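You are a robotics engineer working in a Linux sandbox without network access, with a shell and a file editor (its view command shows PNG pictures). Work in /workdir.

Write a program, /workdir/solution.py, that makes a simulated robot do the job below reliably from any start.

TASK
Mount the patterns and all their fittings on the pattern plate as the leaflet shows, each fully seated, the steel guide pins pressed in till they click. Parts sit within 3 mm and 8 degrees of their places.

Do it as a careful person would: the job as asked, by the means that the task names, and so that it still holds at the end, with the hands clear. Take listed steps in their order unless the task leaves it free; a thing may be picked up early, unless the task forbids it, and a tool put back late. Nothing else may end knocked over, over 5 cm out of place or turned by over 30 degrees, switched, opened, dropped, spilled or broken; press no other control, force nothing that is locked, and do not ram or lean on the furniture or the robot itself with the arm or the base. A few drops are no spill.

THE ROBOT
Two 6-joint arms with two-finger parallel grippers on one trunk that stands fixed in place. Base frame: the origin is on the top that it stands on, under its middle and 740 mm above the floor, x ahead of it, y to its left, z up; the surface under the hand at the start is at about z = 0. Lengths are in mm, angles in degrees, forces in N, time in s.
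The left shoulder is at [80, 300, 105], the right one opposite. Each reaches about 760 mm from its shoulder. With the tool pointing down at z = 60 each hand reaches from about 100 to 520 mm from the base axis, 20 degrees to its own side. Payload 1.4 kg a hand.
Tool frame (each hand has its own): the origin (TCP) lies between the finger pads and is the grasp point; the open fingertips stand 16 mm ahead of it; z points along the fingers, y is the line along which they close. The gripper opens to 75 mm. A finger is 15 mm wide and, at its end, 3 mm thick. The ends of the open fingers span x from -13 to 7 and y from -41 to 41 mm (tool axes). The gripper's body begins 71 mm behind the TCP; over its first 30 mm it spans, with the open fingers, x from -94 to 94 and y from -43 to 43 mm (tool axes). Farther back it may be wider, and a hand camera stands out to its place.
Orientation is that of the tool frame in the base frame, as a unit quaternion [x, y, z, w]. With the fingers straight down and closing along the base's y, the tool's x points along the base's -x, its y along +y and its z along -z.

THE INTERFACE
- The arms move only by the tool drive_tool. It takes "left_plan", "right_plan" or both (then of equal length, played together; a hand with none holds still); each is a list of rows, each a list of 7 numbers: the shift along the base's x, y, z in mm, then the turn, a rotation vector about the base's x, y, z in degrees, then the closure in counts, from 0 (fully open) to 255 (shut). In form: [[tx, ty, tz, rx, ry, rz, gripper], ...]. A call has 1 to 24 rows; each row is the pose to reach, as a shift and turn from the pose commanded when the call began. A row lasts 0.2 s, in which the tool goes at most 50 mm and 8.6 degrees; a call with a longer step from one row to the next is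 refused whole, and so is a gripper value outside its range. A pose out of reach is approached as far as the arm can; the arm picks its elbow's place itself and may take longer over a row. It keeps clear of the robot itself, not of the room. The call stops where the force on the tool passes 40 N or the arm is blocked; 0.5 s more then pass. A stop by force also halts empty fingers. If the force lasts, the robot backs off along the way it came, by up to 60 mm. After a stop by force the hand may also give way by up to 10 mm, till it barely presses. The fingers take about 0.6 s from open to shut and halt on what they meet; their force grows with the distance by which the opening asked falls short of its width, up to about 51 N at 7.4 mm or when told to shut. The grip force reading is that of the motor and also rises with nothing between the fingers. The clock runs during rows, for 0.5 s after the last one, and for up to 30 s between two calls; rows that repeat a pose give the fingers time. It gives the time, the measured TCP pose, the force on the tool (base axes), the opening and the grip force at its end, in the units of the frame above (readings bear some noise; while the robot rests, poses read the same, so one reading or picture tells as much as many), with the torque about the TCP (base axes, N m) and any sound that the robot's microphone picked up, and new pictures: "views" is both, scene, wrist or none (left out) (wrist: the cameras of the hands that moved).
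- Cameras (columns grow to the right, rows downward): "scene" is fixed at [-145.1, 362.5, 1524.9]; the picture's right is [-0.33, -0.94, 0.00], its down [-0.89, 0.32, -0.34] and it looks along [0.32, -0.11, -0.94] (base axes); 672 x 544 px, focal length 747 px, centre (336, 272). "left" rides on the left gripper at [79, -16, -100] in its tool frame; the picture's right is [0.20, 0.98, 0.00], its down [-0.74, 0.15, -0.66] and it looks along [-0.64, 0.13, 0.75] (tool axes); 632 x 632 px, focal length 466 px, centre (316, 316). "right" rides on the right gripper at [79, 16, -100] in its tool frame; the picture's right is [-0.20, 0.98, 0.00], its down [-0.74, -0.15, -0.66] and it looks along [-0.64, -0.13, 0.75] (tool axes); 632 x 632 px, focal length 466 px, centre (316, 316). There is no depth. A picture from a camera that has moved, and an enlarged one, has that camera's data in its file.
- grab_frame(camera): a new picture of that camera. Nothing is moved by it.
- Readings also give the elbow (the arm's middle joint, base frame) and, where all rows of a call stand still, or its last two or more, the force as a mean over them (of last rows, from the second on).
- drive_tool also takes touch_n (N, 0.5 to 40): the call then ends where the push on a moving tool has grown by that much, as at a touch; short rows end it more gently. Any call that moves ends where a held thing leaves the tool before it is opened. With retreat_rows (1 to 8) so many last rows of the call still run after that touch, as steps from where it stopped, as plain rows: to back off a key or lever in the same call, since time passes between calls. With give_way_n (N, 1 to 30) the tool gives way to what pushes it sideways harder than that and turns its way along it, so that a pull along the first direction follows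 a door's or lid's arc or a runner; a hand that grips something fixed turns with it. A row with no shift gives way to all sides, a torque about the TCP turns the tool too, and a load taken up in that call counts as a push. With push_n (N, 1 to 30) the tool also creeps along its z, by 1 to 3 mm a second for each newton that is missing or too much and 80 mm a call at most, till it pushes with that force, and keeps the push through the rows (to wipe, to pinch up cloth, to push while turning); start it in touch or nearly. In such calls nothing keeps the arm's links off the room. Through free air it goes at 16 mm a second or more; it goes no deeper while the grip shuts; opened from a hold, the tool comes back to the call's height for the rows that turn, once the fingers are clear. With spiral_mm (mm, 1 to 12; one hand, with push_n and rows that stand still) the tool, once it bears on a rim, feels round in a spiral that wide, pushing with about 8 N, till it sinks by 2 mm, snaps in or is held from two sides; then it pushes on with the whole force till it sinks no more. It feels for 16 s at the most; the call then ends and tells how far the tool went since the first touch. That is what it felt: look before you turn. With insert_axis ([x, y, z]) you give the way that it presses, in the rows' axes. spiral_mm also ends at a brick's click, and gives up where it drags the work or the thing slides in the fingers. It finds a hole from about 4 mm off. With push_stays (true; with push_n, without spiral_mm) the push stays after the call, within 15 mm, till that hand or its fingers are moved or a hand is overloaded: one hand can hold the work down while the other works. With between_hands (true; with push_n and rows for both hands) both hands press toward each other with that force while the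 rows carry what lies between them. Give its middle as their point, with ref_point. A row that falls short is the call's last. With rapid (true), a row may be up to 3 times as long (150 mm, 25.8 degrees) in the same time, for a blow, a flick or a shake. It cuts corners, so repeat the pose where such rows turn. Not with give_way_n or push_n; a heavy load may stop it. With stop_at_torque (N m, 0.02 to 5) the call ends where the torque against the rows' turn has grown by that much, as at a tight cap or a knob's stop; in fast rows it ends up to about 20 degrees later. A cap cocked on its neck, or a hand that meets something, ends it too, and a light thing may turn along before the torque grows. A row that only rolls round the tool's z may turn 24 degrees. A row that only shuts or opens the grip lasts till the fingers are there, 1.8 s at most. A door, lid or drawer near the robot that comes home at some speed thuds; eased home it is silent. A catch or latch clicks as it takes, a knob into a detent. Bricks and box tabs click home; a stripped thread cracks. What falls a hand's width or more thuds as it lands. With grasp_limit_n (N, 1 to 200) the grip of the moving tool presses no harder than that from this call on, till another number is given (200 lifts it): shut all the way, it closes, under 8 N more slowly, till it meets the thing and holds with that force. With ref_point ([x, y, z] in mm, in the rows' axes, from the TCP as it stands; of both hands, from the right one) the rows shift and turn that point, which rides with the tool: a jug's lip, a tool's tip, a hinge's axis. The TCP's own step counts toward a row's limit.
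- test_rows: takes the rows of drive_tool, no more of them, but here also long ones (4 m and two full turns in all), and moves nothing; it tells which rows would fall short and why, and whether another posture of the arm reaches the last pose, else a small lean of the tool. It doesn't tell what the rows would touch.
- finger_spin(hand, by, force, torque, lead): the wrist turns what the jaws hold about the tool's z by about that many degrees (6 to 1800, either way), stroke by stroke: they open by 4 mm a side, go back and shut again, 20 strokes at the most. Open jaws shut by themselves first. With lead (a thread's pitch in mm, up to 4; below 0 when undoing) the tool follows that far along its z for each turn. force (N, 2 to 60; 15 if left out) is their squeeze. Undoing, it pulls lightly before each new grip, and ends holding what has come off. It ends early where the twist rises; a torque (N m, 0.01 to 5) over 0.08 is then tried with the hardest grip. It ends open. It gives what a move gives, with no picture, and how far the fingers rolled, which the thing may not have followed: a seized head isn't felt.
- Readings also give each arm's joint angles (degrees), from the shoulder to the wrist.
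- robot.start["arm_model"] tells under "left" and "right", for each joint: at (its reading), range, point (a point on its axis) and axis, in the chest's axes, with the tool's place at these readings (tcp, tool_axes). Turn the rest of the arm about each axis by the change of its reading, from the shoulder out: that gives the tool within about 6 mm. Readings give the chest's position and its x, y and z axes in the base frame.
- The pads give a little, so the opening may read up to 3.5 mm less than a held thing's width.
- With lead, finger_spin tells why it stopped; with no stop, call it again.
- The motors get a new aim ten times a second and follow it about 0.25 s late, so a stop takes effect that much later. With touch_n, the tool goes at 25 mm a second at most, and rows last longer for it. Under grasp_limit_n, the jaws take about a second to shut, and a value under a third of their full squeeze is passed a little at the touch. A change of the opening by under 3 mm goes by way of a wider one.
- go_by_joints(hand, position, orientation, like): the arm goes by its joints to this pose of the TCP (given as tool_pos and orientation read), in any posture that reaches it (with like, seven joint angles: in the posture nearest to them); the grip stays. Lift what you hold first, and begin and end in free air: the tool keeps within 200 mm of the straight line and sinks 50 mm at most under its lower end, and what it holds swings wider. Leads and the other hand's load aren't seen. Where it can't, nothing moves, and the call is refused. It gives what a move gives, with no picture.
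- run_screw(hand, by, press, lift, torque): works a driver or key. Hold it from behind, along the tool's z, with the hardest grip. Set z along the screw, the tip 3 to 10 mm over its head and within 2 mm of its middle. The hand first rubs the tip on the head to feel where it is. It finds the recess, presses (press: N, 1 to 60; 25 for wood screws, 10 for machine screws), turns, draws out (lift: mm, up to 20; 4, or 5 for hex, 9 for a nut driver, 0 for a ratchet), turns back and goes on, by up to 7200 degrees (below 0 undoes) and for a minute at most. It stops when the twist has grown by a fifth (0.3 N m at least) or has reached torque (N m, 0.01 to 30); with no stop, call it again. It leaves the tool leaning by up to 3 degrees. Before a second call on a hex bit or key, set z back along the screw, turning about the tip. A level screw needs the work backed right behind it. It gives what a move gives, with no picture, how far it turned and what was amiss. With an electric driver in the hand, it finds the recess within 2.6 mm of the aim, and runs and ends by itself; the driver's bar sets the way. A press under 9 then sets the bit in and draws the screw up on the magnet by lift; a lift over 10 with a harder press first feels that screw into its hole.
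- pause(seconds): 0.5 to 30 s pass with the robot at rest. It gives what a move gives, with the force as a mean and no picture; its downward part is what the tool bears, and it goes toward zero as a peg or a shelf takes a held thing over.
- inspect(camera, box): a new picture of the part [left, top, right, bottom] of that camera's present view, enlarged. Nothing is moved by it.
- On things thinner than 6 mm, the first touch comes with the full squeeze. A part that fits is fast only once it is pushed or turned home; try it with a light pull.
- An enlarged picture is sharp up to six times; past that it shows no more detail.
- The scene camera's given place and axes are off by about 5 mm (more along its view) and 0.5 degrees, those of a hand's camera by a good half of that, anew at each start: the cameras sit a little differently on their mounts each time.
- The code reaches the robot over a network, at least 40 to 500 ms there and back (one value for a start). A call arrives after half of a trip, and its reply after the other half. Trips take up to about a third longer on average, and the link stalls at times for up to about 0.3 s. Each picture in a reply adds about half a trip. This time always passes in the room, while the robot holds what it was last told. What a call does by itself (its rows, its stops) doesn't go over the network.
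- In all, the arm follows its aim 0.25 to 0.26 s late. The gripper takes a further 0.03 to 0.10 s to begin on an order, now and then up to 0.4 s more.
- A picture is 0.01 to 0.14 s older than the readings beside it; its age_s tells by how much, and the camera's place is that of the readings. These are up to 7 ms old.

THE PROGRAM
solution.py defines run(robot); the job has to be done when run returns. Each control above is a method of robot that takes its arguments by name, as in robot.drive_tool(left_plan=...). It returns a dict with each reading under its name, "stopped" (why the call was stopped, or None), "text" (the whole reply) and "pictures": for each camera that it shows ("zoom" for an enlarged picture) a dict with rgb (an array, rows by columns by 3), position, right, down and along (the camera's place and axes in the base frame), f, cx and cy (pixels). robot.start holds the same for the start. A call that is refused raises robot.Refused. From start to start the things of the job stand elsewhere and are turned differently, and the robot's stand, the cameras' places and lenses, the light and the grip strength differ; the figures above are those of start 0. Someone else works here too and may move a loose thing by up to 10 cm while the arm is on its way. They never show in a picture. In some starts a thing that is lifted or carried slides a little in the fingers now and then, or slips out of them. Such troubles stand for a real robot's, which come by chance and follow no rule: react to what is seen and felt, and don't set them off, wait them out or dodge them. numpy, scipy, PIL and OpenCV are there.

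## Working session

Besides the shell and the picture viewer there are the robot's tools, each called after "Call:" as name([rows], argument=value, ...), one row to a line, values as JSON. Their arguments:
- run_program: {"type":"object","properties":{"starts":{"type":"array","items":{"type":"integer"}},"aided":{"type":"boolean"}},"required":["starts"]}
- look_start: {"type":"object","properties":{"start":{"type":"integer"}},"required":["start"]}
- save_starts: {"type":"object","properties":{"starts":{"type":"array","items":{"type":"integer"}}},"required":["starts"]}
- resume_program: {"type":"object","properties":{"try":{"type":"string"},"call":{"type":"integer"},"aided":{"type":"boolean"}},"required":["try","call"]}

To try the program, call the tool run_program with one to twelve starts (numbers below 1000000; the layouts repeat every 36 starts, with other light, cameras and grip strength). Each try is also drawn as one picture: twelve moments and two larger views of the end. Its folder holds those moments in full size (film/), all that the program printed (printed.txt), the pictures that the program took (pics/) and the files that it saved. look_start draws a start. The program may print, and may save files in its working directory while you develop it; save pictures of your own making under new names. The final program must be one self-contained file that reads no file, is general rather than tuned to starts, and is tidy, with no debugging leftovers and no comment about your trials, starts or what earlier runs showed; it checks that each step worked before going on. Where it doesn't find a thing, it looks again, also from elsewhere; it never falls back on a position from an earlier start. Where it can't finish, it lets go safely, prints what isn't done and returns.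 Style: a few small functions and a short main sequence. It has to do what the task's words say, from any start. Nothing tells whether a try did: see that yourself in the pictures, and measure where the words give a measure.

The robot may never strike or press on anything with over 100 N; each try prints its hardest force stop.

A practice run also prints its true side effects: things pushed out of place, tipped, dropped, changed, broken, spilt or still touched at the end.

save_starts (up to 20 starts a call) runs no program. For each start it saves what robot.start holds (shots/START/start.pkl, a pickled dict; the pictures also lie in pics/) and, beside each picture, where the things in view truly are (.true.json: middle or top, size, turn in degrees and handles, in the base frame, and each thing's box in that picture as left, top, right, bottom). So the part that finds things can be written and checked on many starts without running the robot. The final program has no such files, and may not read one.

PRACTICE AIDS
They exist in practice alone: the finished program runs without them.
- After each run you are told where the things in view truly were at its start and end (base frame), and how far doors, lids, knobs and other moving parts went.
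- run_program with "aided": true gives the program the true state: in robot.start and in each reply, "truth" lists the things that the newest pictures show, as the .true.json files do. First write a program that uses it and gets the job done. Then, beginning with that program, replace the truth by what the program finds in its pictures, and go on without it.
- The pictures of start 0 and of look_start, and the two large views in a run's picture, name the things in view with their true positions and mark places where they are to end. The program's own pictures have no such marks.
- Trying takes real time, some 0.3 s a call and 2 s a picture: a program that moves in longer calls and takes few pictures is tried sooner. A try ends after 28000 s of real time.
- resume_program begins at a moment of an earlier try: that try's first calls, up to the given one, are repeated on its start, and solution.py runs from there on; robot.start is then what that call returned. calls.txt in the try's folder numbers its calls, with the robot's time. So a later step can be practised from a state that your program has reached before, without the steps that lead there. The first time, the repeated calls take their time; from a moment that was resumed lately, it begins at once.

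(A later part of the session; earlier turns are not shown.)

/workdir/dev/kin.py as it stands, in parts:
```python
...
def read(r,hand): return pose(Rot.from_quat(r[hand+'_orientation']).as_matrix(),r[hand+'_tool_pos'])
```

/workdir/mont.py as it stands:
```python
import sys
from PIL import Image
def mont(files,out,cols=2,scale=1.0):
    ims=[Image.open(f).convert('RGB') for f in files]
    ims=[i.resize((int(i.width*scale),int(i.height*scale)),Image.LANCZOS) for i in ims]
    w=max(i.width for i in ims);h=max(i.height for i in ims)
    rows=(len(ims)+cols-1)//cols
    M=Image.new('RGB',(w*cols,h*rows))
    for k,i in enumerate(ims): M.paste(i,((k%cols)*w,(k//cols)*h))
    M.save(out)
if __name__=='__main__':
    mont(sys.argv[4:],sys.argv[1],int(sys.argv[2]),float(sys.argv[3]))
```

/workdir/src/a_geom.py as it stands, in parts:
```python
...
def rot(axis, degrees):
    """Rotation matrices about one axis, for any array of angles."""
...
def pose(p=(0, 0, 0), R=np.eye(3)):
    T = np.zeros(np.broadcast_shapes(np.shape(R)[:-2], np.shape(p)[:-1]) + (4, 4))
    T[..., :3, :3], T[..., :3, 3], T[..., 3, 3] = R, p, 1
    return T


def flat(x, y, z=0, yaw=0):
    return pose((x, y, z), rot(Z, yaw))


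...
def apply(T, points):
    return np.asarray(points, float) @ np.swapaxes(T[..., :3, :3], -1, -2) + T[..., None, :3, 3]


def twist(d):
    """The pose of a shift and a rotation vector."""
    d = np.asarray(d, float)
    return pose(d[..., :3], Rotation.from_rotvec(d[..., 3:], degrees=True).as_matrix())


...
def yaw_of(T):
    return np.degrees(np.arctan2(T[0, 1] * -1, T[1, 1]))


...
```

```bash
cd /workdir; head -30 runs/011_start7/printed.txt; python3 - <<'E'
import pickle,numpy as np
np.set_printoptions(precision=2,suppress=True,linewidth=200,floatmode='fixed',sign=' ')
L=pickle.load(open('runs/011_start7/log.pkl','rb'))
t=0
for tag,a0,a1,q0,q1,c in L[:40]:
    print(f'{tag:6s}{c-t:5.1f} dcmd',a1-a0,'dq',q1-q0,'lag',a1-q1); t=c
E
```

```text
wall 1797910454.6815202
0 [ 1. -1.  1. -1.  1.  1.] lag [ 0.24 -0.13 -0.08 -0.04  0.22  0.39] 
   [-1.58  0.15 -1.54] [ 0.26 -0.85  0.3 ] [ 0.16 -0.45  0.2 ] [-0.04  0.15  1.1 ]
      small [-0.34 -0.59  1.4 ] dither [-0.64 -0.69  0.8 ] [ 0.07  0.26 -0.13 -0.01 -0.05  0.07]
      small [ 0.3  -0.53 -0.1 ] dither [-0.   -0.03 -0.1 ] [-0.02  0.02 -0.05  0.05 -0.05 -0.02]
      small [-0.3   0.06 -0.2 ] dither [-0.7   0.46 -1.4 ] [-0.11 -0.01 -0.3   0.1  -0.06 -0.21]
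1 [ 1. -1.  1. -1.  1.  1.] lag [ 0.01 -0.61  0.49 -0.68  0.16  0.33] 
   [-1.06  0.29 -1.89] [-0.24  0.89  0.3 ] [-0.24  0.89  0.3 ] [ 0.96 -0.31  1.9 ]
      small [-0.48  0.57 -1.5 ] dither [-0.38 -0.43 -0.6 ] [ 0.02 -0.04 -0.07  0.   -0.12  0.06]
      small [-0.64  0.05  1.  ] dither [-0.04  0.25 -0.5 ] [-0.03 -0.06 -0.02 -0.01  0.02  0.01]
      small [ 0.55  0.57 -0.3 ] dither [-0.95 -0.93 -1.1 ] [ 0.13 -0.04 -0.18  0.01 -0.01  0.27]
2 [ 1. -1.  1. -1.  1.  1.] lag [ 0.23 -0.11  0.01 -0.11  0.45  0.51] 
   [-0.61  0.59 -1.59] [-0.75 -0.27  0.8 ] [-0.75 -0.27  0.7 ] [0.65 1.03 1.6 ]
      small [-0.36  1.64  1.1 ] dither [-0.26 -0.76 -1.  ] [ 0.15 -0.23  0.   -0.07 -0.    0.07]
      small [ 1.24 -0.4  -0.8 ] dither [ 0.14  0.5  -0.  ] [-0.16 -0.03  0.04 -0.01 -0.1  -0.04]
      small [-0.53  0.11 -0.  ] dither [-0.43  0.21  0.1 ] [-0.1   0.09 -0.07 -0.02 -0.1   0.02]
4 [ 1. -1.  1. -1.  1.  1.] lag [ 0.18  0.02 -0.17  0.03  0.21  0.36] 
   [-0.53 -0.14 -0.64] [-0.89 -0.03 -0.1 ] [-0.89 -0.03 -0.4 ] [-0.39  0.27  3.5 ]
      small [-0.86  0.78 -0.7 ] dither [ 0.74 -0.22 -0.2 ] [-0.02 -0.16  0.15  0.03 -0.14 -0.15]
      small [ 0.75 -0.   -0.6 ] dither [ 0.05 -0.3   0.3 ] [-0.01 -0.1   0.2  -0.19 -0.12  0.05]
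      small [-0.6   0.59  0.8 ] dither [-0.5   0.09 -0.2 ] [-0.   -0.05  0.03 -0.15  0.03  0.06]
5 [ 1. -1.  1. -1.  1.  1.] lag [ 0.17 -0.35  0.08 -0.3   0.34  0.44] 
   [-1.01  0.24 -2.76] [-0.26  0.67  1.  ] [-0.36  0.67  1.  ] [ 0.84 -0.23  2.7 ]
      small [-0.37 -0.42  0.8 ] dither [-0.27 -0.12 -1.7 ] [ 0.01 -0.19 -0.14  0.08 -0.06 -0.03]
      small [-0.4   0.48 -1.4 ] dither [-0.5   0.88 -0.3 ] [-0.03  0.16 -0.27  0.07  0.13  0.03]
      small [-0.76 -0.22 -0.  ] dither [ 0.34 -0.62 -1.2 ] [ 0.09 -0.38  0.22 -0.13  0.07  0.15]
7 [ 1. -1.  1. -1.  1.  1.] lag [ 0.15 -0.52  0.48 -0.55  0.15  0.07] 
   [-0.86  0.11 -0.36] [-0.27 -0.46 -0.2 ] [-0.27 -0.46 -0.2 ] [-0.27 -0.06 -0.2 ]
      small [-0.05  0.29  0.1 ] dither [-0.15  0.19 -0.1 ] [-0.1   0.01 -0.05  0.04 -0.1  -0.17]
      small [ 0.15 -1.12 -0.1 ] dither [-0.05 -0.62  0.1 ] [ 0.07  0.21 -0.17  0.16 -0.1   0.01]
far     2.9 dcmd [ 3.80 -6.33  9.45 -7.27  6.27 28.05] dq [ 3.87 -6.13  8.80 -6.57  5.70 28.07] lag [ 0.06 -0.32  0.02 -0.16  0.37  0.31]
A       1.9 dcmd [ 3.05 -4.64  6.43 -4.40  5.14 26.92] dq [ 2.89 -4.73  6.24 -4.21  5.20 27.19] lag [ 0.22 -0.23  0.21 -0.35  0.31  0.05]
B       1.1 dcmd [ 0.65 -1.46  2.41 -2.12  0.98  0.97] dq [ 0.64 -1.33  2.48 -2.14  0.81  0.74] lag [ 0.23 -0.36  0.15 -0.34  0.48  0.28]
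C       1.4 dcmd [ 0.33 -0.59  0.76 -1.09  0.63  0.43] dq [ 0.32 -0.82  0.99 -1.38  0.89  0.32] lag [ 0.24 -0.13 -0.08 -0.04  0.22  0.39]
still   0.9 dcmd [ 0.00  0.00  0.00  0.00  0.00  0.00] dq [ 0.06  0.07 -0.06  0.09 -0.01  0.06] lag [ 0.18 -0.19 -0.02 -0.13  0.22  0.33]
D       1.5 dcmd [-0.05  0.09  1.52 -1.40 -0.25  0.04] dq [ 0.11  0.01  1.37 -1.26  0.02  0.11] lag [ 0.02 -0.11  0.13 -0.27 -0.05  0.26]
small   1.0 dcmd [-0.11  0.30 -0.12 -0.09 -0.26 -0.01] dq [-0.14 -0.11  0.07 -0.17 -0.11  0.26] lag [ 0.05  0.31 -0.06 -0.19 -0.20 -0.01]
small   3.6 dcmd [ 0.13 -0.05  0.24 -0.06 -0.04  0.13] dq [ 0.06 -0.01  0.21 -0.09  0.01  0.06] lag [ 0.14  0.21 -0.10  0.02 -0.10  0.14]
small   3.7 dcmd [-0.09  0.21 -0.27  0.07 -0.06 -0.09] dq [-0.04  0.04 -0.02 -0.13 -0.01 -0.14] lag [-0.07  0.19 -0.30  0.24 -0.10  0.03]
far     4.1 dcmd [-10.35   5.39  -7.63  -0.31  -2.87 -14.83] dq [-10.56   5.23  -7.72   0.18  -2.81 -15.06] lag [ 0.09  0.14 -0.20 -0.39 -0.12  0.01]
A       1.5 dcmd [-11.10   7.08 -10.92   2.67  -3.99 -15.96] dq [-10.97   6.89 -10.97   2.17  -3.72 -15.57] lag [-0.03  0.33 -0.15  0.11 -0.40 -0.37]
B       1.1 dcmd [ 0.65 -1.46  2.58 -2.19  0.97  0.98] dq [ 0.51 -0.87  2.51 -2.02  0.52  0.51] lag [ 0.11 -0.26 -0.08 -0.05  0.06  0.09]
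C       1.4 dcmd [ 0.21 -0.49  0.63 -0.84  0.21  0.24] dq [ 0.31 -0.15  0.06 -0.21  0.10  0.01] lag [ 0.01 -0.61  0.49 -0.68  0.16  0.33]
still   0.9 dcmd [ 0.00  0.00  0.00  0.00  0.00  0.00] dq [-0.04 -0.00  0.00 -0.01 -0.11 -0.04] lag [ 0.05 -0.61  0.49 -0.68  0.27  0.37]
D       1.5 dcmd [-0.06 -0.51  2.40 -2.29  0.21  0.28] dq [-0.08 -0.44  1.89 -2.04  0.21  0.32] lag [ 0.07 -0.68  1.00 -0.92  0.28  0.33]
small   0.9 dcmd [-0.05 -0.08  0.54 -0.26 -0.01 -0.12] dq [ 0.00 -0.36  1.27 -0.81  0.00  0.00] lag [ 0.01 -0.40  0.27 -0.37  0.26  0.21]
small   3.7 dcmd [ 0.12  0.11 -0.29  0.08 -0.09  0.16] dq [ 0.15 -0.02 -0.33  0.24 -0.01  0.05] lag [-0.01  0.09 -0.03 -0.16 -0.20  0.16]
small   3.7 dcmd [-0.18 -0.23  0.22 -0.09 -0.01 -0.14] dq [-0.08 -0.04  0.01  0.03  0.00  0.02] lag [-0.12 -0.26  0.19 -0.13  0.00 -0.15]
far     4.0 dcmd [ 3.04 -6.09  7.41  5.39 -3.39  2.08] dq [ 3.20 -5.57  6.76  5.31 -3.00  2.10] lag [-0.02 -0.56  0.47  0.09 -0.41  0.26]
A       1.4 dcmd [ 2.29 -4.40  4.48  8.24 -4.52  0.96] dq [ 2.21 -4.38  4.70  7.68 -4.50  1.11] lag [ 0.06 -0.59  0.25  0.65 -0.43  0.10]
B       1.1 dcmd [ 0.65 -1.46  2.36 -2.11  0.98  0.98] dq [ 0.62 -1.63  2.42 -1.30  0.30  0.92] lag [ 0.09 -0.42  0.19 -0.17  0.25  0.15]
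C       1.3 dcmd [ 0.19 -0.65  0.76 -0.91  0.40  0.30] dq [ 0.04 -0.97  0.94 -0.97  0.20 -0.06] lag [ 0.23 -0.11  0.01 -0.11  0.45  0.51]
still   1.0 dcmd [ 0.00  0.00  0.00  0.00  0.00  0.00] dq [-0.05 -0.00  0.03 -0.03 -0.10 -0.05] lag [ 0.28 -0.11 -0.02 -0.08  0.55  0.57]
D       1.6 dcmd [ 0.20  0.28  1.43 -1.51  0.30  0.42] dq [ 0.49  0.12  1.19 -1.41  0.50  0.79] lag [-0.01  0.06  0.21 -0.18  0.35  0.19]
small   1.0 dcmd [-0.76  0.46 -0.11 -0.05 -0.20 -0.84] dq [-0.39  0.05  0.06 -0.11  0.00 -0.29] lag [-0.38  0.47  0.04 -0.12  0.15 -0.36]
small   3.7 dcmd [ 0.54 -0.94  0.82 -0.19 -0.00  0.46] dq [ 0.54 -0.67  0.68 -0.31  0.10  0.54] lag [ 0.15 -0.51  0.15  0.06 -0.10 -0.01]
small   3.6 dcmd [-0.06  0.28 -0.32  0.04 -0.10  0.06] dq [ 0.02  0.27 -0.30  0.13 -0.00  0.02] lag [-0.24 -0.01  0.02 -0.10 -0.20 -0.00]
far     4.7 dcmd [  2.94   2.75  -4.53  -5.36  -2.31 -24.04] dq [  2.46   2.32  -4.07  -5.25  -2.30 -23.84] lag [ 0.38  0.52 -0.54 -0.13 -0.11 -0.18]
A       1.9 dcmd [  2.19   4.44  -7.60  -2.47  -3.43 -25.16] dq [  2.34   4.87  -8.38  -1.99  -3.19 -24.96] lag [ 0.23  0.09  0.24 -0.61 -0.35 -0.38]
B       1.2 dcmd [ 0.65 -1.46  2.44 -2.14  0.97  0.98] dq [ 0.76 -0.77  2.01 -2.14  0.59  0.46] lag [ 0.12 -0.61  0.67 -0.60  0.04  0.14]
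C       1.3 dcmd [ 0.22 -0.83  1.30 -1.36  0.19  0.29] dq [ 0.16 -1.46  2.14 -1.99  0.01  0.06] lag [ 0.18  0.02 -0.17  0.03  0.21  0.36]
still   0.9 dcmd [ 0.00  0.00  0.00  0.00  0.00  0.00] dq [-0.00  0.09 -0.06  0.06 -0.00 -0.00] lag [ 0.18 -0.08 -0.11 -0.03  0.21  0.36]
D       1.6 dcmd [ 0.06  0.44  0.93 -1.05  0.18  0.23] dq [ 0.10 -0.01  0.72 -0.81  0.20  0.40] lag [ 0.15  0.37  0.09 -0.27  0.19  0.20]
small   0.9 dcmd [-0.11  0.60  0.01 -0.19 -0.04 -0.25] dq [ 0.00  0.58  0.18 -0.16 -0.00  0.00] lag [ 0.04  0.39 -0.08 -0.29  0.15 -0.05]
small   3.8 dcmd [ 0.08 -0.68  0.82 -0.12 -0.12 -0.05] dq [ 0.14 -0.43  0.63 -0.09 -0.02 -0.06] lag [-0.07 -0.41  0.34 -0.00 -0.25 -0.14]
small   3.7 dcmd [-0.23  0.31 -0.32 -0.06 -0.17 -0.16] dq [-0.12  0.26 -0.44  0.18 -0.11 -0.02] lag [-0.12 -0.04  0.32 -0.43 -0.19 -0.09]
far     4.2 dcmd [-12.84   0.08  -1.06   3.69  -3.75 -17.89] dq [-12.62  -0.09  -0.45   2.94  -3.30 -17.41] lag [-0.23  0.13 -0.59  0.60 -0.41 -0.41]
A       1.5 dcmd [-13.59   1.77  -4.15   6.59  -4.87 -19.02] dq [-13.79   1.63  -4.23   6.60  -5.10 -19.09] lag [-0.02  0.27 -0.51  0.58 -0.18 -0.34]
B       1.2 dcmd [ 0.65 -1.46  2.46 -2.14  0.98  0.97] dq [ 0.40 -0.60  1.77 -1.27  0.50  0.20] lag [ 0.23 -0.60  0.17 -0.29  0.29  0.44]
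C       1.3 dcmd [ 0.33 -0.82  0.81 -1.04  0.44  0.59] dq [ 0.39 -1.07  0.90 -1.03  0.40  0.58] lag [ 0.17 -0.35  0.08 -0.30  0.34  0.44]
```

```bash
cd /workdir; python3 mont.py v/a.png 4 0.7 shots/{1,2,3,4,6,7,10,13,19,20,21,22}/pics/000_scene.png
```

```text
(no output)
```

View /workdir/v/a.png

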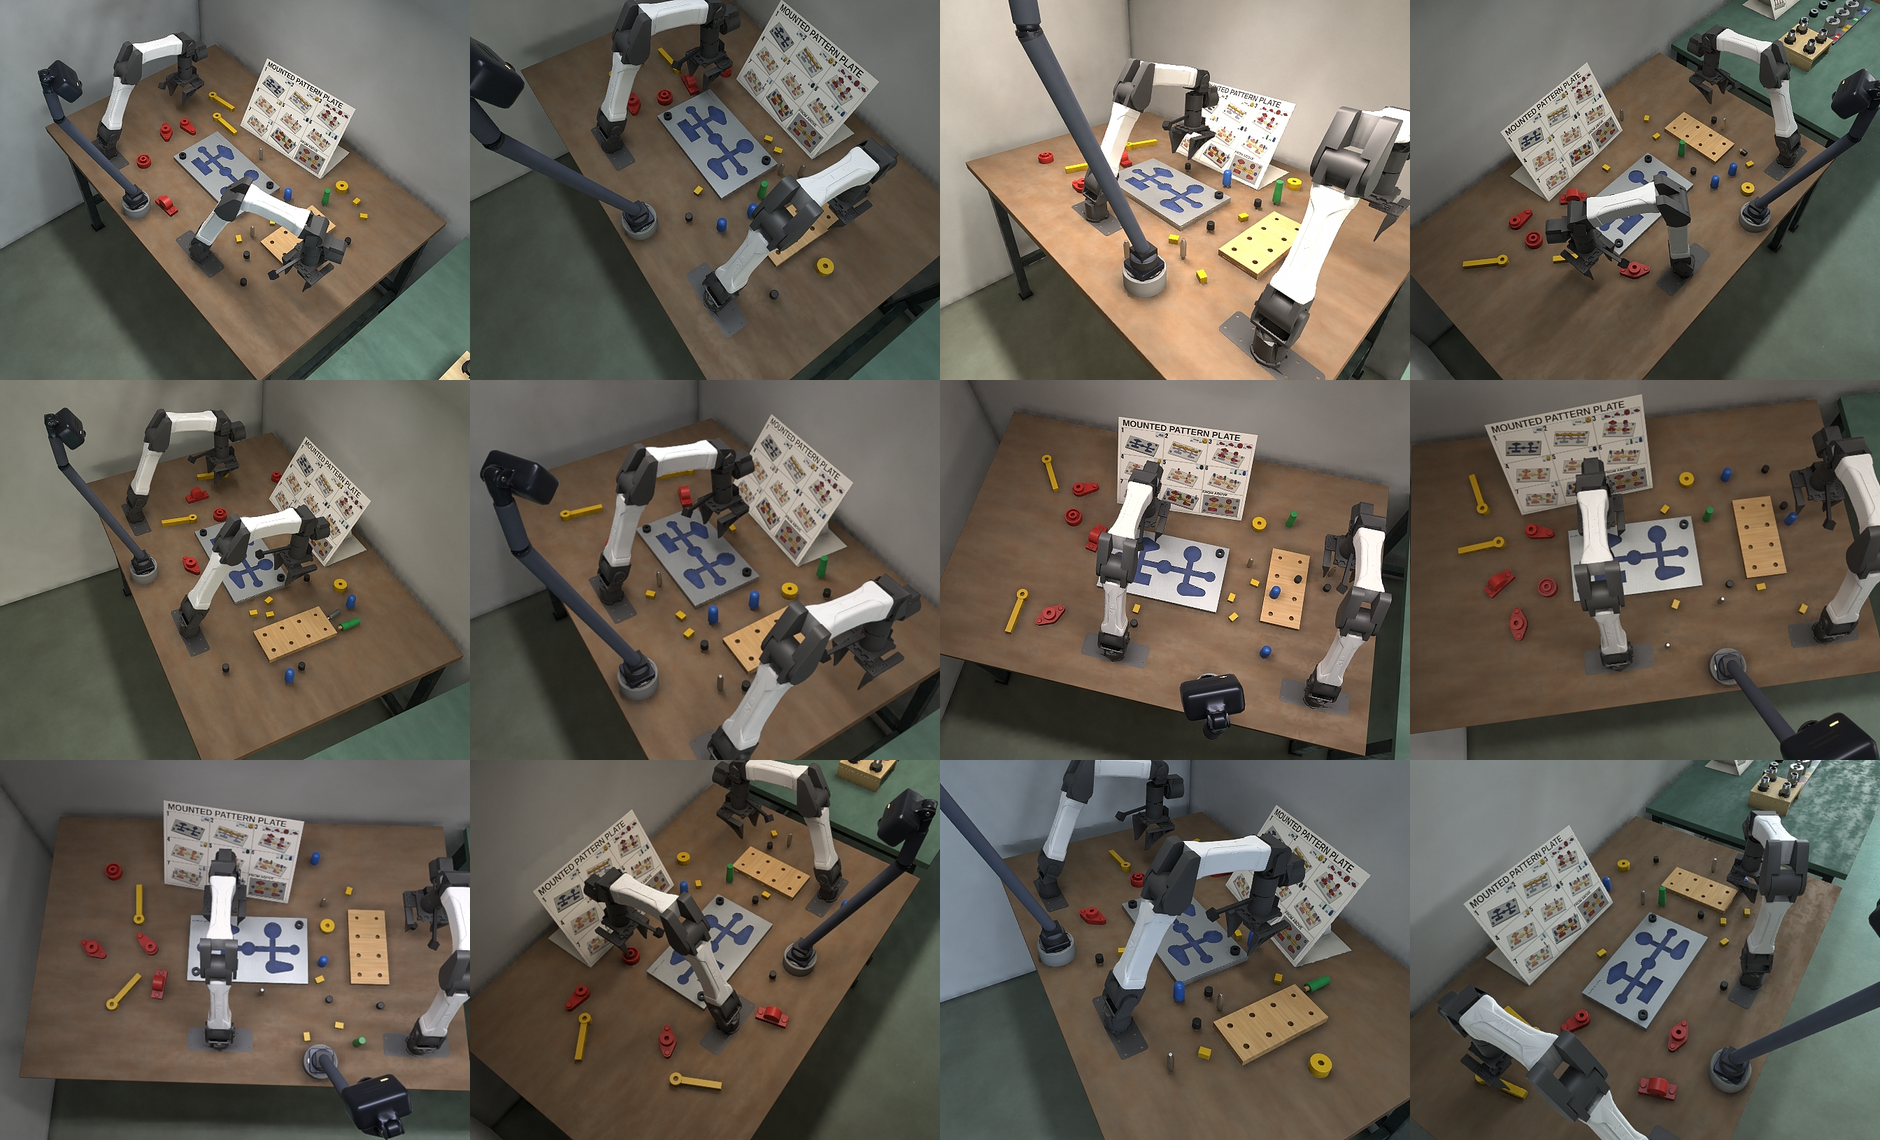

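```bash
cd /workdir && cat > src/b_shapes.py <<'E'


# ------------------------------------------------------------------ shapes

PLATE_TOP, RECESS_FLOOR, PLAY = 20, 14, 0.85
PEG = 11
RING = rot(Z, np.arange(0, 360, 10))[:, :, X]


def circle(x, y, radius, z=0):
    return RING * radius + (x, y, z)


def box(x, y, length, width, corner=0.01):
    """The four corner circles of a rounded rectangle."""
    return [(x + i * (length / 2 - corner), y + j * (width / 2 - corner), corner) for i in (-1, 1) for j in (-1, 1)]


def border(circles, grow=0):
    """The convex outline round some circles, counter-clockwise."""
    points = np.vstack([circle(x, y, r + grow) for x, y, r in circles])
    return points[cv2.convexHull(points[:, :2].astype(np.float32), returnPoints=False)[:, 0]]


def slab(circles, top, bottom=0, bevel=1):
    return np.vstack([border(circles, grow) + (0, 0, z) for grow, z in ((0, bottom), (0, top - bevel), (-bevel, top))])


def lathe(*profile):
    return np.vstack([circle(0, 0, r, z) for r, z in profile])


def arch(radius, width, bottom, top):
    half = circle(0, 0, radius)[:19]
    side = np.vstack([np.c_[half[:, X], half[:, Z], half[:, Y] + top - radius], [(-radius, 0, bottom), (radius, 0, bottom)]])
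    return np.vstack([side + (0, y, 0) for y in (-width / 2, width / 2)])


def pin(peg, *profile):
    return [lathe(*profile), lathe((peg - 1, 0), (peg, 1), (peg, profile[0][1]))]


@dataclass
class Shape:
    colour: str
    solids: list  # convex point sets, the foot at z = 0
    hole: tuple = None  # x and z of the mouth of its hole
    symmetry: int = 360  # the least turn after which it looks the same; 0 if it is round


SHAPES = {
    "sprue base": Shape("yellow", [slab([(0, 0, 23)], 25)], (0, 25), 0),
    "runner bar": Shape("yellow", [slab(box(-8.5, 0, 124, 18, 1.2), 20), slab([(53.5, 0, 17)], 23)], (53.5, 23)),
    "gate block": Shape("yellow", [slab(box(0, 0, 18, 26, 1.2), 18)], None, 180),
    "flange pattern": Shape("red", [slab([(0, 0, 26), (37, 0, 11), (-37, 0, 11)], 18), slab([(0, 0, 19)], 34, 18),
                                    slab([(37, 0, 7.3)], 21.5, 18), slab([(-37, 0, 7.3)], 21.5, 18)], (0, 34), 180),
    "wheel pattern": Shape("red", [slab([(0, 0, 28)], 27.5, 0, 2), slab([(0, 0, 14)], 31, 27)], (0, 31), 0),
    "bearing pattern": Shape("red", [slab(box(0, 0, 92, 36, 1.2), 16), arch(24.5, 29, 16, 50),
                                     slab([(36.6, 0, 7)], 20, 16), slab([(-36.6, 0, 7)], 20, 16)], None, 180),
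    "lever pattern": Shape("red", [slab([(-22.5, 0, 22), (32.5, 0, 12)], 18), slab([(-22.5, 0, 17)], 31, 18),
                                   slab([(32.5, 0, 8.4)], 24, 18)], (-22.5, 31)),
    "core print": Shape("black", pin(6.1, (11.5, PEG), (10.5, 30), (9.5, 31)), None, 0),
    "sprue pin": Shape("green", pin(6.1, (13.5, PEG), (10.5, 80), (9.5, 81)), None, 0),
    "riser pin": Shape("blue", pin(6.1, (15, PEG), (13.5, 53), (11, 59), (6, 61.5), (1, 62)), None, 0),
    "guide pin": Shape("steel", pin(5, (8, 12), (8, 52), (4, 64)), None, 0),
    "bush": Shape("black", [slab([(0, 0, 14)], 14)], (0, 14), 0),
    "plate": Shape("white", [slab(box(0, 0, 380, 220), PLATE_TOP, 0, 0)]),
}
BUSHES = [(163, 83), (-163, -83)]

# Where the parts of leaflet steps 2 to 4 lie on the plate: x, y and turn.
RECESSES = [
    ("runner bar", 94.5, 0, 0), ("runner bar", -94.5, 0, 180), ("sprue base", 0, 0, 0),
    ("flange pattern", -78, 62, 0), ("wheel pattern", 78, 64, 0),
    ("bearing pattern", -78, -55, 0), ("lever pattern", 100.5, -58.5, 0),
    *[("gate block", x, y, 0) for x in (-78, 78) for y in (-22.8, 22.8)],
]


def along(polygon, step):
    """Evenly spaced places on a closed polygon: for each, its side and how far along it lies."""
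    lengths = norm(np.roll(polygon, -1, 0) - polygon, axis=1) + 1e-9
    ends = np.cumsum(lengths)
    places = np.arange(step / 2, ends[-1], step)
    side = np.searchsorted(ends, places)
    return side, 1 - (ends[side] - places) / lengths[side]


def between(polygon, side, share):
    return polygon[side] + (np.roll(polygon, -1, 0) - polygon)[side] * share[:, None]


def normals(polygon):
    """Outward normals of the sides of a counter-clockwise polygon."""
    d = (np.roll(polygon, -1, 0) - polygon)[:, :2]
    return np.c_[d[:, Y], -d[:, X]] / (norm(d, axis=1, keepdims=True) + 1e-9)


def outside(polygon, points):
    """About how far the points lie outside a convex polygon; negative inside."""
    n = normals(polygon)
    return (points[:, :2] @ n.T - (n * polygon[:, :2]).sum(1)).max(1)


def recess_edge():
    """Points round the blue recess in the plate's top, and their outward directions."""
    outlines = [border(circle_list, PLAY) for circle_list in recess_circles()]
    points, outward = [], []
    for outline in outlines:
        side, share = along(outline, 3)
        p = between(outline, side, share)
        free = np.all([outside(other, p) > 2 for other in outlines if other is not outline], 0)
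        points.append(p[free] + (0, 0, PLATE_TOP))
        outward.append(normals(outline)[side][free])
    return np.vstack(points), np.pad(np.vstack(outward), ((0, 0), (0, 1)))


def recess_circles():
    for kind, x, y, turn in RECESSES:
        for solid in SHAPES[kind].solids:
            foot = apply(flat(x, y, 0, turn), solid[solid[:, Z] == 0])
            if len(foot):
                yield [(px, py, 0) for px, py, _ in foot]


RECESS_EDGE, RECESS_OUTWARD = recess_edge()


@dataclass(eq=False)
class Thing:
    kind: str
    pose: np.ndarray
    floor: float = -10  # what lies below this height is sunk into something
    score: float = 0

    @property
    def shape(self):
        return SHAPES[self.kind]

    @property
    def solids(self):
        return [apply(self.pose, solid) for solid in self.shape.solids]

    @property
    def middle(self):
        points = np.vstack(self.shape.solids)
        return apply(self.pose, [(points.min(0) + points.max(0)) / 2])[0]
E
python3 - <<'E'
exec(open('/workdir/src/a_geom.py').read()+open('/workdir/src/b_shapes.py').read())
print(RECESS_EDGE.shape, RECESS_EDGE[:3],RECESS_OUTWARD[:3],[len(s) for k in SHAPES for s in SHAPES[k].solids])
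import pickle
L=pickle.load(open('/workdir/runs/007_start0/log.pkl','rb'))
print([(l['cam'],l['tag'],l['read'][l['cam']+'_grip_width']) for l in L if l['tag']=='fing'])
ims=[(255*(l['pic']['rgb']/255)**.55).astype(np.uint8) for l in L if l['tag']=='fing']
cv2.imwrite('/workdir/v/a.png',np.vstack([np.hstack([ims[i] for i in (0,2,4)]),np.hstack([ims[i+6] for i in (0,2,4)])])[...,::-1])
E
```

```text
(536, 3) [[130.51604692   9.85        20.        ]
 [127.51604692   9.85        20.        ]
 [124.51604692   9.85        20.        ]] [[0. 1. 0.]
 [0. 1. 0.]
 [0. 1. 0.]] [108, 120, 108, 120, 120, 108, 108, 108, 108, 108, 120, 42, 108, 108, 114, 108, 108, 108, 108, 108, 108, 180, 108, 108, 108, 108, 120]
[('left', 'fing', 75.1), ('left', 'fing', 57.1), ('left', 'fing', 39.7), ('left', 'fing', 21.9), ('left', 'fing', 8.0), ('left', 'fing', 0.0), ('right', 'fing', 75.1), ('right', 'fing', 57.2), ('right', 'fing', 40.2), ('right', 'fing', 22.1), ('right', 'fing', 8.3), ('right', 'fing', 0.1)]
```

View /workdir/v/a.png

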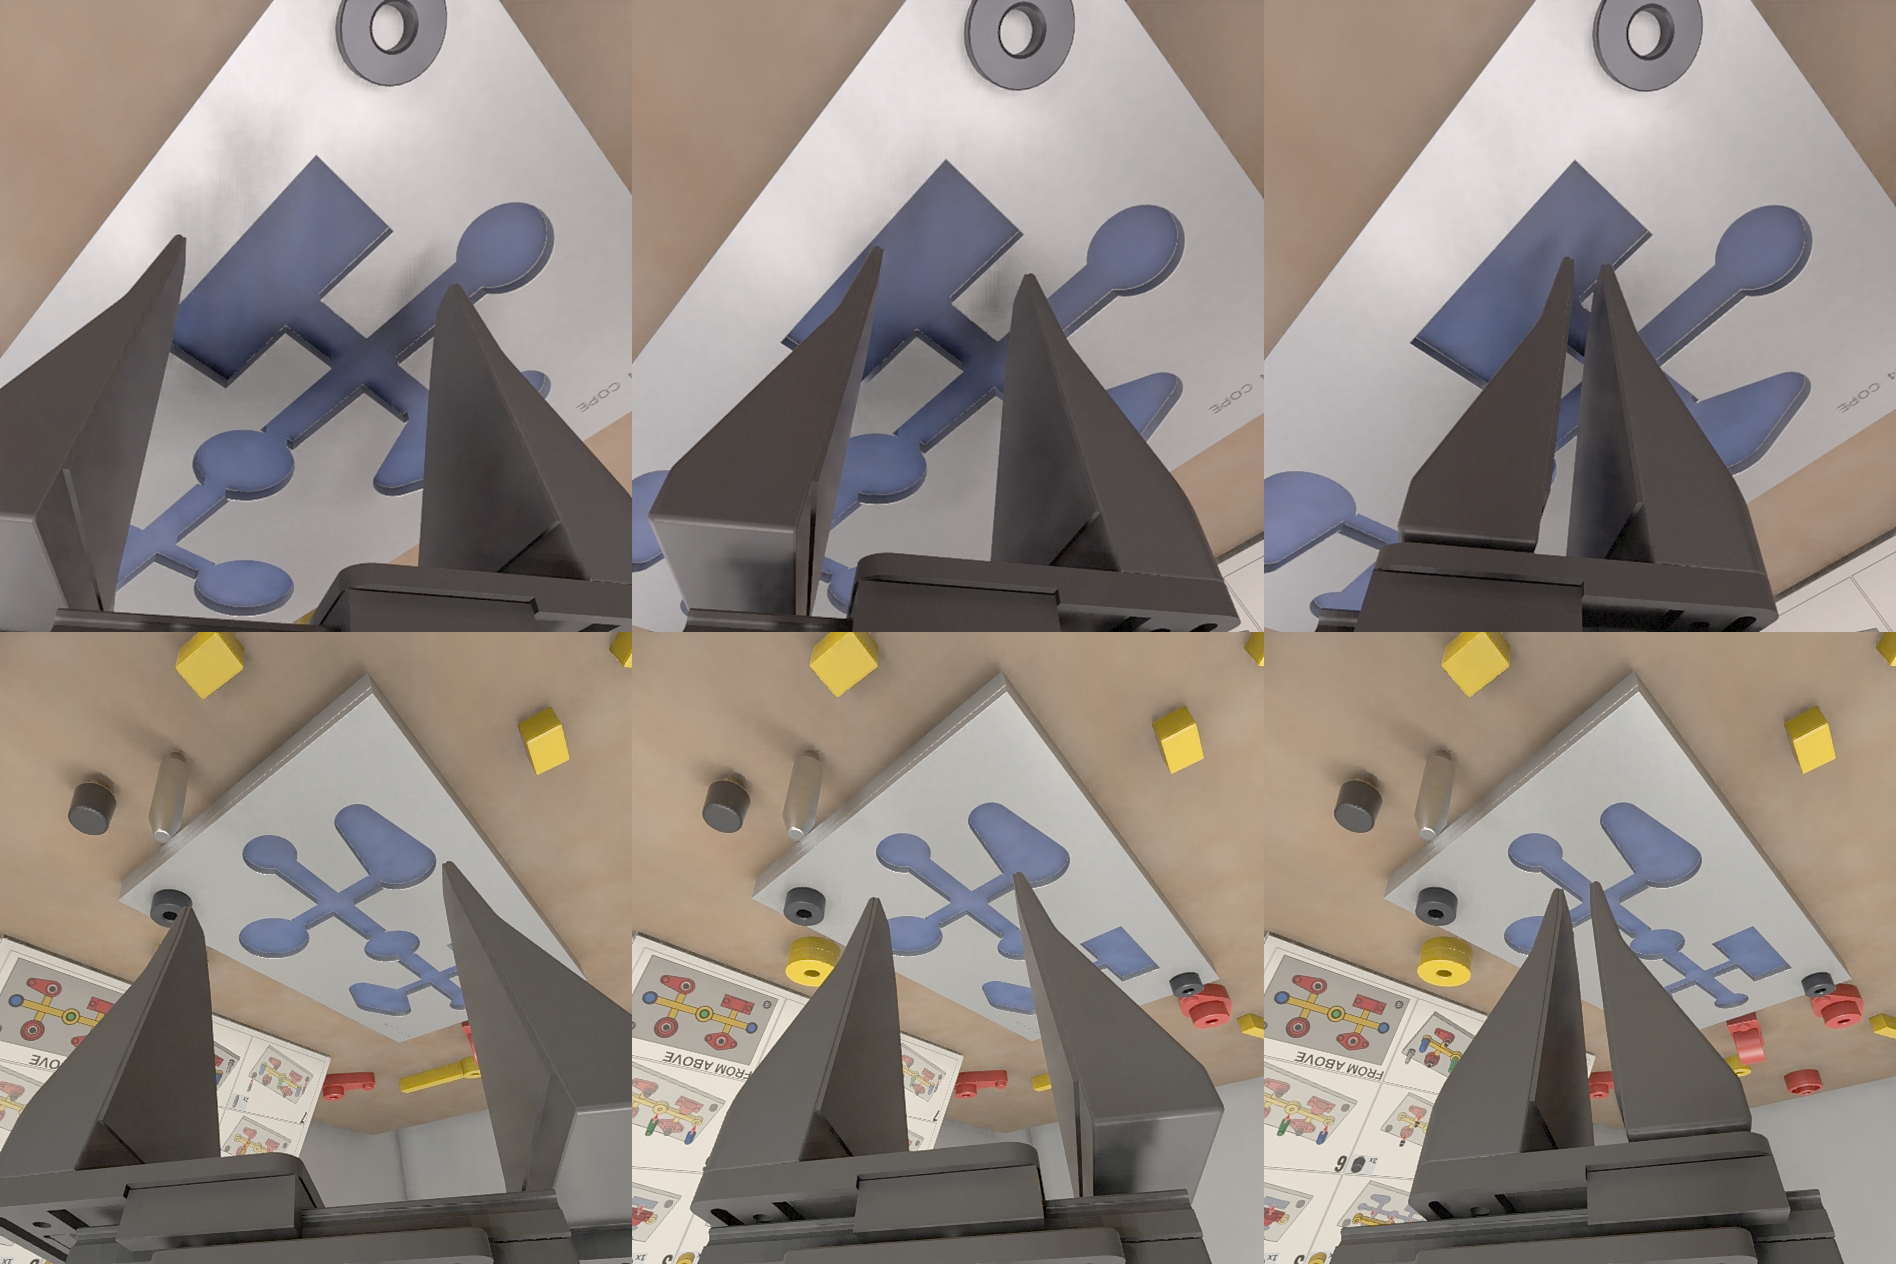

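```bash
cd /workdir && python3 - <<'E'
s=open('src/b_shapes.py').read()
a=s.index('def recess_edge():'); b=s.index('RECESS_EDGE, RECESS_OUTWARD =')
s=s[:a]+'''def recess_edge():
    """Points round the blue recess in the plate's top, and their outward directions."""
    feet = [apply(flat(x, y, 0, turn), solid[solid[:, Z] == 0])
            for kind, x, y, turn in RECESSES for solid in SHAPES[kind].solids]
    outlines = [border([(x, y, PLAY) for x, y, _ in foot]) for foot in feet if len(foot)]
    points, outward = [], []
    for outline in outlines:
        side, share = along(outline, 3)
        p = between(outline, side, share)
        free = np.all([outside(other, p) > 2 for other in outlines if other is not outline], 0)
        points.append(p[free] + (0, 0, PLATE_TOP))
        outward.append(normals(outline)[side][free])
    return np.vstack(points), np.pad(np.vstack(outward), ((0, 0), (0, 1)))


'''+s[b:]
s+='''

def block(xs, ys, z):
    return [(x, y, z) for x in xs for y in ys]


def gripper_solids(opening):
    """The fingers and the body of a gripper in its tool frame, as pairs of rectangles."""
    cuts = [(16, -9, 3), (-12, -32, 8), (-59, -90, 25)]
    fingers = [[block((back, 5), (side * opening / 2, side * (opening / 2 + thick)), z) for z, back, thick in pair]
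               for side in (-1, 1) for pair in (cuts[:2], cuts[1:])]
    half = max(45, opening / 2 + 32)
    return np.array(fingers + [[block((-100, 6), (-half, half), z) for z in (-59, -95)]], float)
'''
open('src/b_shapes.py','w').write(s)
E
cat > src/c_vision.py <<'E'


# ------------------------------------------------------------------ vision


def tint(rgb, colour):
    """How strongly pixels show a colour: about 0 for the table, 1 or more for a part."""
    r, g, b = np.moveaxis(np.log(rgb + 8), -1, 0)
    if colour == "red":
        return (r - g - 0.3) / 0.6
    if colour == "yellow":
        return (g - b - 0.3) / 0.7
    if colour == "blue":
        return (b - r + 0.1) / 0.5
    if colour == "green":
        return (g - r + 0.1) / 0.7
    if colour == "black":
        return -r
    return g + (b - r)


def hull(uv):
    return cv2.convexHull(uv.astype(np.float32), returnPoints=False)[:, 0]


class View:
    """A picture with the true pose of its camera."""

    def __init__(self, picture, camera):
        self.rgb = cv2.GaussianBlur(picture["rgb"].astype(np.float32), (0, 0), 0.7)
        self.focal, self.centre = picture["f"], np.array([picture["cx"], picture["cy"]]) - 0.5
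        self.camera = camera
        self.open = np.ones(self.rgb.shape[:2], np.uint8)

    def local(self, points):
        return (points - self.camera[:3, 3]) @ self.camera[:3, :3]

    def pixels(self, local):
        return self.centre + self.focal * local[..., :2] / np.maximum(local[..., 2:], 5)

    def project(self, points):
        return self.pixels(self.local(points))

    def ground(self, uv, z):
        """Where the rays of these pixels meet the level z."""
        rays = np.insert((np.asarray(uv) - self.centre) / self.focal, 2, 1, -1) @ self.camera[:3, :3].T
        return self.camera[:3, 3] + rays * (z - self.camera[Z, 3]) / np.minimum(rays[..., 2:], -1e-3)

    def paint(self, image, solids, value, margin=0):
        for solid in solids:
            local = self.local(solid.reshape(-1, 3))
            if local[:, Z].max() > 5:
                uv = self.pixels(local).clip(-4000, 4000)
                corners = np.round(uv[hull(uv)] * 4).astype(np.int32)
                cv2.fillConvexPoly(image, corners, value, shift=2)
                if margin:
                    cv2.polylines(image, [corners], True, value, 2 * margin, shift=2)
        return image


def read(image, uv, smooth=cv2.INTER_NEAREST):
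    """The image's values at these pixels; 0 beyond its edge."""
    flat_uv = uv.reshape(-1, uv.shape[-2], 2).astype(np.float32)
    return cv2.remap(image, flat_uv, None, smooth).reshape(uv.shape[:-1] + image.shape[2:])


@dataclass
class Edges:
    points: np.ndarray  # in the thing's own frame
    outward: np.ndarray  # in the picture
    coloured: np.ndarray  # whether the thing's colour ends there


def part_edges(view, thing):
    """A thing's silhouette, and the mouth of its hole."""
    shape = thing.shape
    curves = shape.solids + ([circle(shape.hole[0], 0, 7, shape.hole[1])] if shape.hole else [])
    pixels = [view.project(apply(thing.pose, curve)) for curve in curves]
    orders = [hull(uv) for uv in pixels]
    polygons = [uv[order] for uv, order in zip(pixels, orders)]
    rows = []
    for k, polygon in enumerate(polygons):
        side, share = along(polygon, np.clip(np.ptp(polygon, axis=0).max() / 30, 1.5, 4))
        solid = k < len(shape.solids)
        free = np.ones(len(side), bool)
        for j in range(len(shape.solids) * solid):
            free &= (j == k) | (outside(polygons[j], between(polygon, side, share)) > 1)
        coloured = solid and shape.colour != "steel" and (k == 0 or shape.hole is not None or shape.symmetry > 0)
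        points = between(curves[k][orders[k]], side, share)
        rows.append(np.c_[points, normals(polygon)[side], np.full(len(side), coloured)][free])
    rows = np.vstack(rows)
    rows = rows[apply(thing.pose, rows[:, :3])[:, Z] > thing.floor]
    return Edges(rows[:, :3], rows[:, 3:5], rows[:, 5] > 0)


def plate_edges(view, plate):
    """The recess and the rim of the plate's top."""
    rim = border(box(0, 0, 380, 220))
    side, share = along(rim, 6)
    points = np.vstack([RECESS_EDGE, between(rim, side, share) + (0, 0, PLATE_TOP)])
    outward = np.vstack([RECESS_OUTWARD, np.pad(normals(rim)[side], ((0, 0), (0, 1)))])
    tangent = view.project(apply(plate.pose, points + outward @ rot(Z, 90))) - view.project(apply(plate.pose, points))
    tangent /= norm(tangent, axis=1, keepdims=True) + 1e-9
    return Edges(points, np.c_[tangent[:, Y], -tangent[:, X]], np.arange(len(points)) < len(RECESS_EDGE))


def edge_offsets(view, uv, edges, colour, reach):
    """How far outward the picture's edge lies from each pixel, and whether there is one."""
    steps = np.arange(-reach - 3, reach + 3.1, 0.5)
    profile = read(view.rgb, uv[:, None] + edges.outward[:, None] * steps[:, None], cv2.INTER_LINEAR)
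    slope = 100 * norm(np.gradient(profile, axis=1), axis=2) / (profile.mean(2) + 30)
    shade = tint(profile, colour)
    ends = np.clip((np.roll(shade, 5, 1) - np.roll(shade, -5, 1)) / 0.4, 0, 1)
    peak = (slope >= np.roll(slope, 1, 1)) & (slope >= np.roll(slope, -1, 1)) & (abs(steps) <= reach)
    worth = peak * np.minimum(slope, 4) * np.where(edges.coloured[:, None], ends, 1)
    best = (worth * np.exp(-(steps / reach) ** 2)).argmax(1).clip(1, len(steps) - 2)
    before, at, after = (slope[np.arange(len(uv)), best + k] for k in (-1, 0, 1))
    offset = steps[best] + 0.5 * np.clip((before - after) / (2 * (before - 2 * at + after) - 1e-6), -1, 1)
    return offset, worth[np.arange(len(uv)), best] > 1


@dataclass
class Fit:
    pose: np.ndarray
    share: float  # of the visible outline that lies on an edge in the picture
    count: int
    spread: np.ndarray  # covariance of shift and turn


def fit(view, thing, sigma, reach, axes=None, visible=None):
    """Move a thing's outline onto the edges in the picture.

    sigma tells how far it may be off, as shift and turn in the frame `axes`.
    """
    is_plate = thing.kind == "plate"
    axes = pose(thing.middle) if axes is None else axes
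    visible = cv2.erode(view.open if visible is None else visible, np.ones((5, 5)), borderValue=0)
    prior, moved, trial = np.diag(1 / np.square(sigma, dtype=float)), np.zeros(6), Thing(thing.kind, thing.pose, thing.floor)
    for reach in [*np.geomspace(reach, 2, 2 + int(np.log2(reach))), 2]:
        edges = (plate_edges if is_plate else part_edges)(view, trial)
        points = apply(trial.pose, edges.points)
        uv, local = view.project(points), view.local(points)
        seen = (read(visible, uv) > 0) & (local[:, Z] > 30) if len(uv) else np.zeros(0, bool)
        if seen.sum() < 8:
            return Fit(thing.pose, 0, 0, inv(prior))
        offset, found = edge_offsets(view, uv, edges, "blue" if is_plate else thing.shape.colour, reach)
        found &= seen & (edges.coloured | (reach < 6) | (thing.shape.colour == "steel"))
        pull = np.c_[edges.outward, -(edges.outward * local[:, :2]).sum(1) / local[:, Z]] * view.focal / local[:, 2:]
        pull = pull @ view.camera[:3, :3].T @ axes[:3, :3]
        J = np.c_[pull, np.radians(np.cross(apply(inv(axes), points), pull))]
        step = np.zeros(6)
        for scale in np.maximum(reach / np.array([1, 2, 3, 4, 4]), 0.6):
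            weight = found / (1 + ((offset - J @ step) / scale) ** 2) ** 2 / (2 * scale) ** 2
            information = J.T @ (J * weight[:, None]) + prior
            step = np.linalg.solve(information, J.T @ (weight * offset) - prior @ moved)
        moved += step
        trial.pose = axes @ twist(moved) @ inv(axes) @ thing.pose
    on_edge = found & (abs(offset - J @ step) < np.maximum(1, 0.5 * view.focal / local[:, Z]))
    counted = seen & (edges.coloured | (not edges.coloured.any()))
    return Fit(trial.pose, on_edge[counted].sum() / max(counted.sum(), 1), int(on_edge.sum()), inv(information))


def recess_match(view, poses):
    """For each pose of the plate, how well its recess covers the picture's blue."""
    blue = cv2.GaussianBlur(tint(view.rgb, "blue").clip(0, 1) * view.open, (0, 0), 2)
    inner, outer = ((RECESS_EDGE + RECESS_OUTWARD * d)[::4] for d in (-5, 6))
    scores = []
    for chunk in np.array_split(poses, 1 + len(poses) // 2000):
        within, beyond = (read(blue, view.project(apply(chunk, points))) for points in (inner, outer))
        scores.append((within - beyond).mean(1))
    return np.concatenate(scores)


def grid(*ranges):
    """All combinations of values from the ranges, each given as first, last and step."""
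    return np.stack(np.meshgrid(*[np.arange(a, b + step / 2, step) for a, b, step in ranges]), -1).reshape(-1, len(ranges))


def find_plate(view):
    """The plate's rough pose, sought round the blue in the picture."""
    places = np.insert(grid((150, 620, 8), (-450, 450, 8)), 2, PLATE_TOP, 1)
    blue = read(tint(view.rgb, "blue") * view.open, view.project(places)) > 0.5
    guesses = np.array([(x, y, yaw) for x, y, _ in places[blue] for yaw in range(0, 360, 5)]).reshape(-1, 3)
    if not len(guesses):
        return None
    for finer in (np.zeros((1, 3)), grid((-6, 6, 2), (-6, 6, 2), (-3, 3, 1))):
        guesses = guesses + finer
        poses = pose(np.insert(guesses[:, :2], 2, 0, 1), rot(Z, guesses[:, 2]))
        scores = recess_match(view, poses)
        guesses = guesses[[scores.argmax()]]
    return Thing("plate", poses[scores.argmax()], score=scores.max())
E
cat > dev/lib.py <<'E'
import glob,pickle,sys,time,os,json
for f in sorted(glob.glob('/workdir/src/*.py')): exec(compile(open(f).read(),f,'exec'))
np.set_printoptions(precision=2,suppress=True,linewidth=200)
def cam_of(p):
    U,_,V=np.linalg.svd(np.array([p['right'],p['down'],p['along']]).T); return pose(p['position'],U@V)
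def show(view,things=(),gamma=.7,col=(0,255,255),s=1):
    im=(255*(view.rgb/255).clip(0,1)**gamma).astype(np.uint8); im[view.open==0]//=2
    im=cv2.resize(im,None,fx=s,fy=s,interpolation=cv2.INTER_CUBIC)
    for t in things:
        e=(plate_edges if t.kind=='plate' else part_edges)(view,t)
        for q in view.project(apply(t.pose,e.points)):
            if abs(q).max()<3000: cv2.circle(im,(int(((q[0]+.5)*s-.5)*8),int(((q[1]+.5)*s-.5)*8)),6,col,-1,cv2.LINE_AA,3)
    return im
def sheet(ims,cols=3,out='/workdir/v/a.png',scale=1):
    ims=[cv2.resize(i,None,fx=scale,fy=scale,interpolation=cv2.INTER_AREA) for i in ims]
    h=max(i.shape[0] for i in ims); w=max(i.shape[1] for i in ims)
    ims=[np.pad(i,((0,h-i.shape[0]),(0,w-i.shape[1]),(0,0))) for i in ims]; ims+=[ims[0]*0]*(-len(ims)%cols)
    cv2.imwrite(out,np.vstack([np.hstack(ims[i:i+cols]) for i in range(0,len(ims),cols)])[...,::-1])
E
cat > /tmp/t1.py <<'E'
exec(open('/workdir/dev/lib.py').read())
ims=[]
for k in range(24):
    s=pickle.load(open(f'/workdir/shots/{k}/start.pkl','rb')); p=s['pictures']['scene']; v=View(p,cam_of(p)); t0=time.time(); P=find_plate(v)
    print(k,P.pose[:2,3],round(yaw_of(P.pose)),round(P.score,2),round(time.time()-t0,2)); ims.append(show(v,[P]))
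sheet(ims,6,scale=.45)
E
python3 /tmp/t1.py
```

```text
0 [358. 130.] -90 0.46 0.33
1 [358. -74.] -91 0.3 0.27
2 [346. 114.] -90 0.41 0.4
3 [292. 270.] -90 0.44 0.33
4 [192. -48.] 132 0.08 0.19
5 [358. 168.] -90 0.59 0.4
6 [ 346. -248.] -91 0.16 0.15
7 [348. 328.] -90 0.51 0.32
8 [350.   2.] -90 0.37 0.22
9 [354. 124.] -90 0.5 0.37
10 [354. 230.] -91 0.43 0.23
11 [356. 320.] 90 0.13 0.17
12 [344. -90.] -90 0.44 0.34
13 [346. 220.] -89 0.35 0.24
14 [356. 128.] -90 0.53 0.31
15 [356. 218.] -90 0.25 0.29
16 [344. 210.] -90 0.61 0.3
17 [358. 368.] 89 0.17 0.23
18 [344. 222.] -90 0.52 0.36
19 [344. 230.] -89 0.27 0.2
20 [246. 100.] -90 0.33 0.17
21 [346. -78.] -90 0.27 0.79
22 [ 348. -184.] -90 0.4 0.37
23 [348. 326.] -90 0.26 0.14
```

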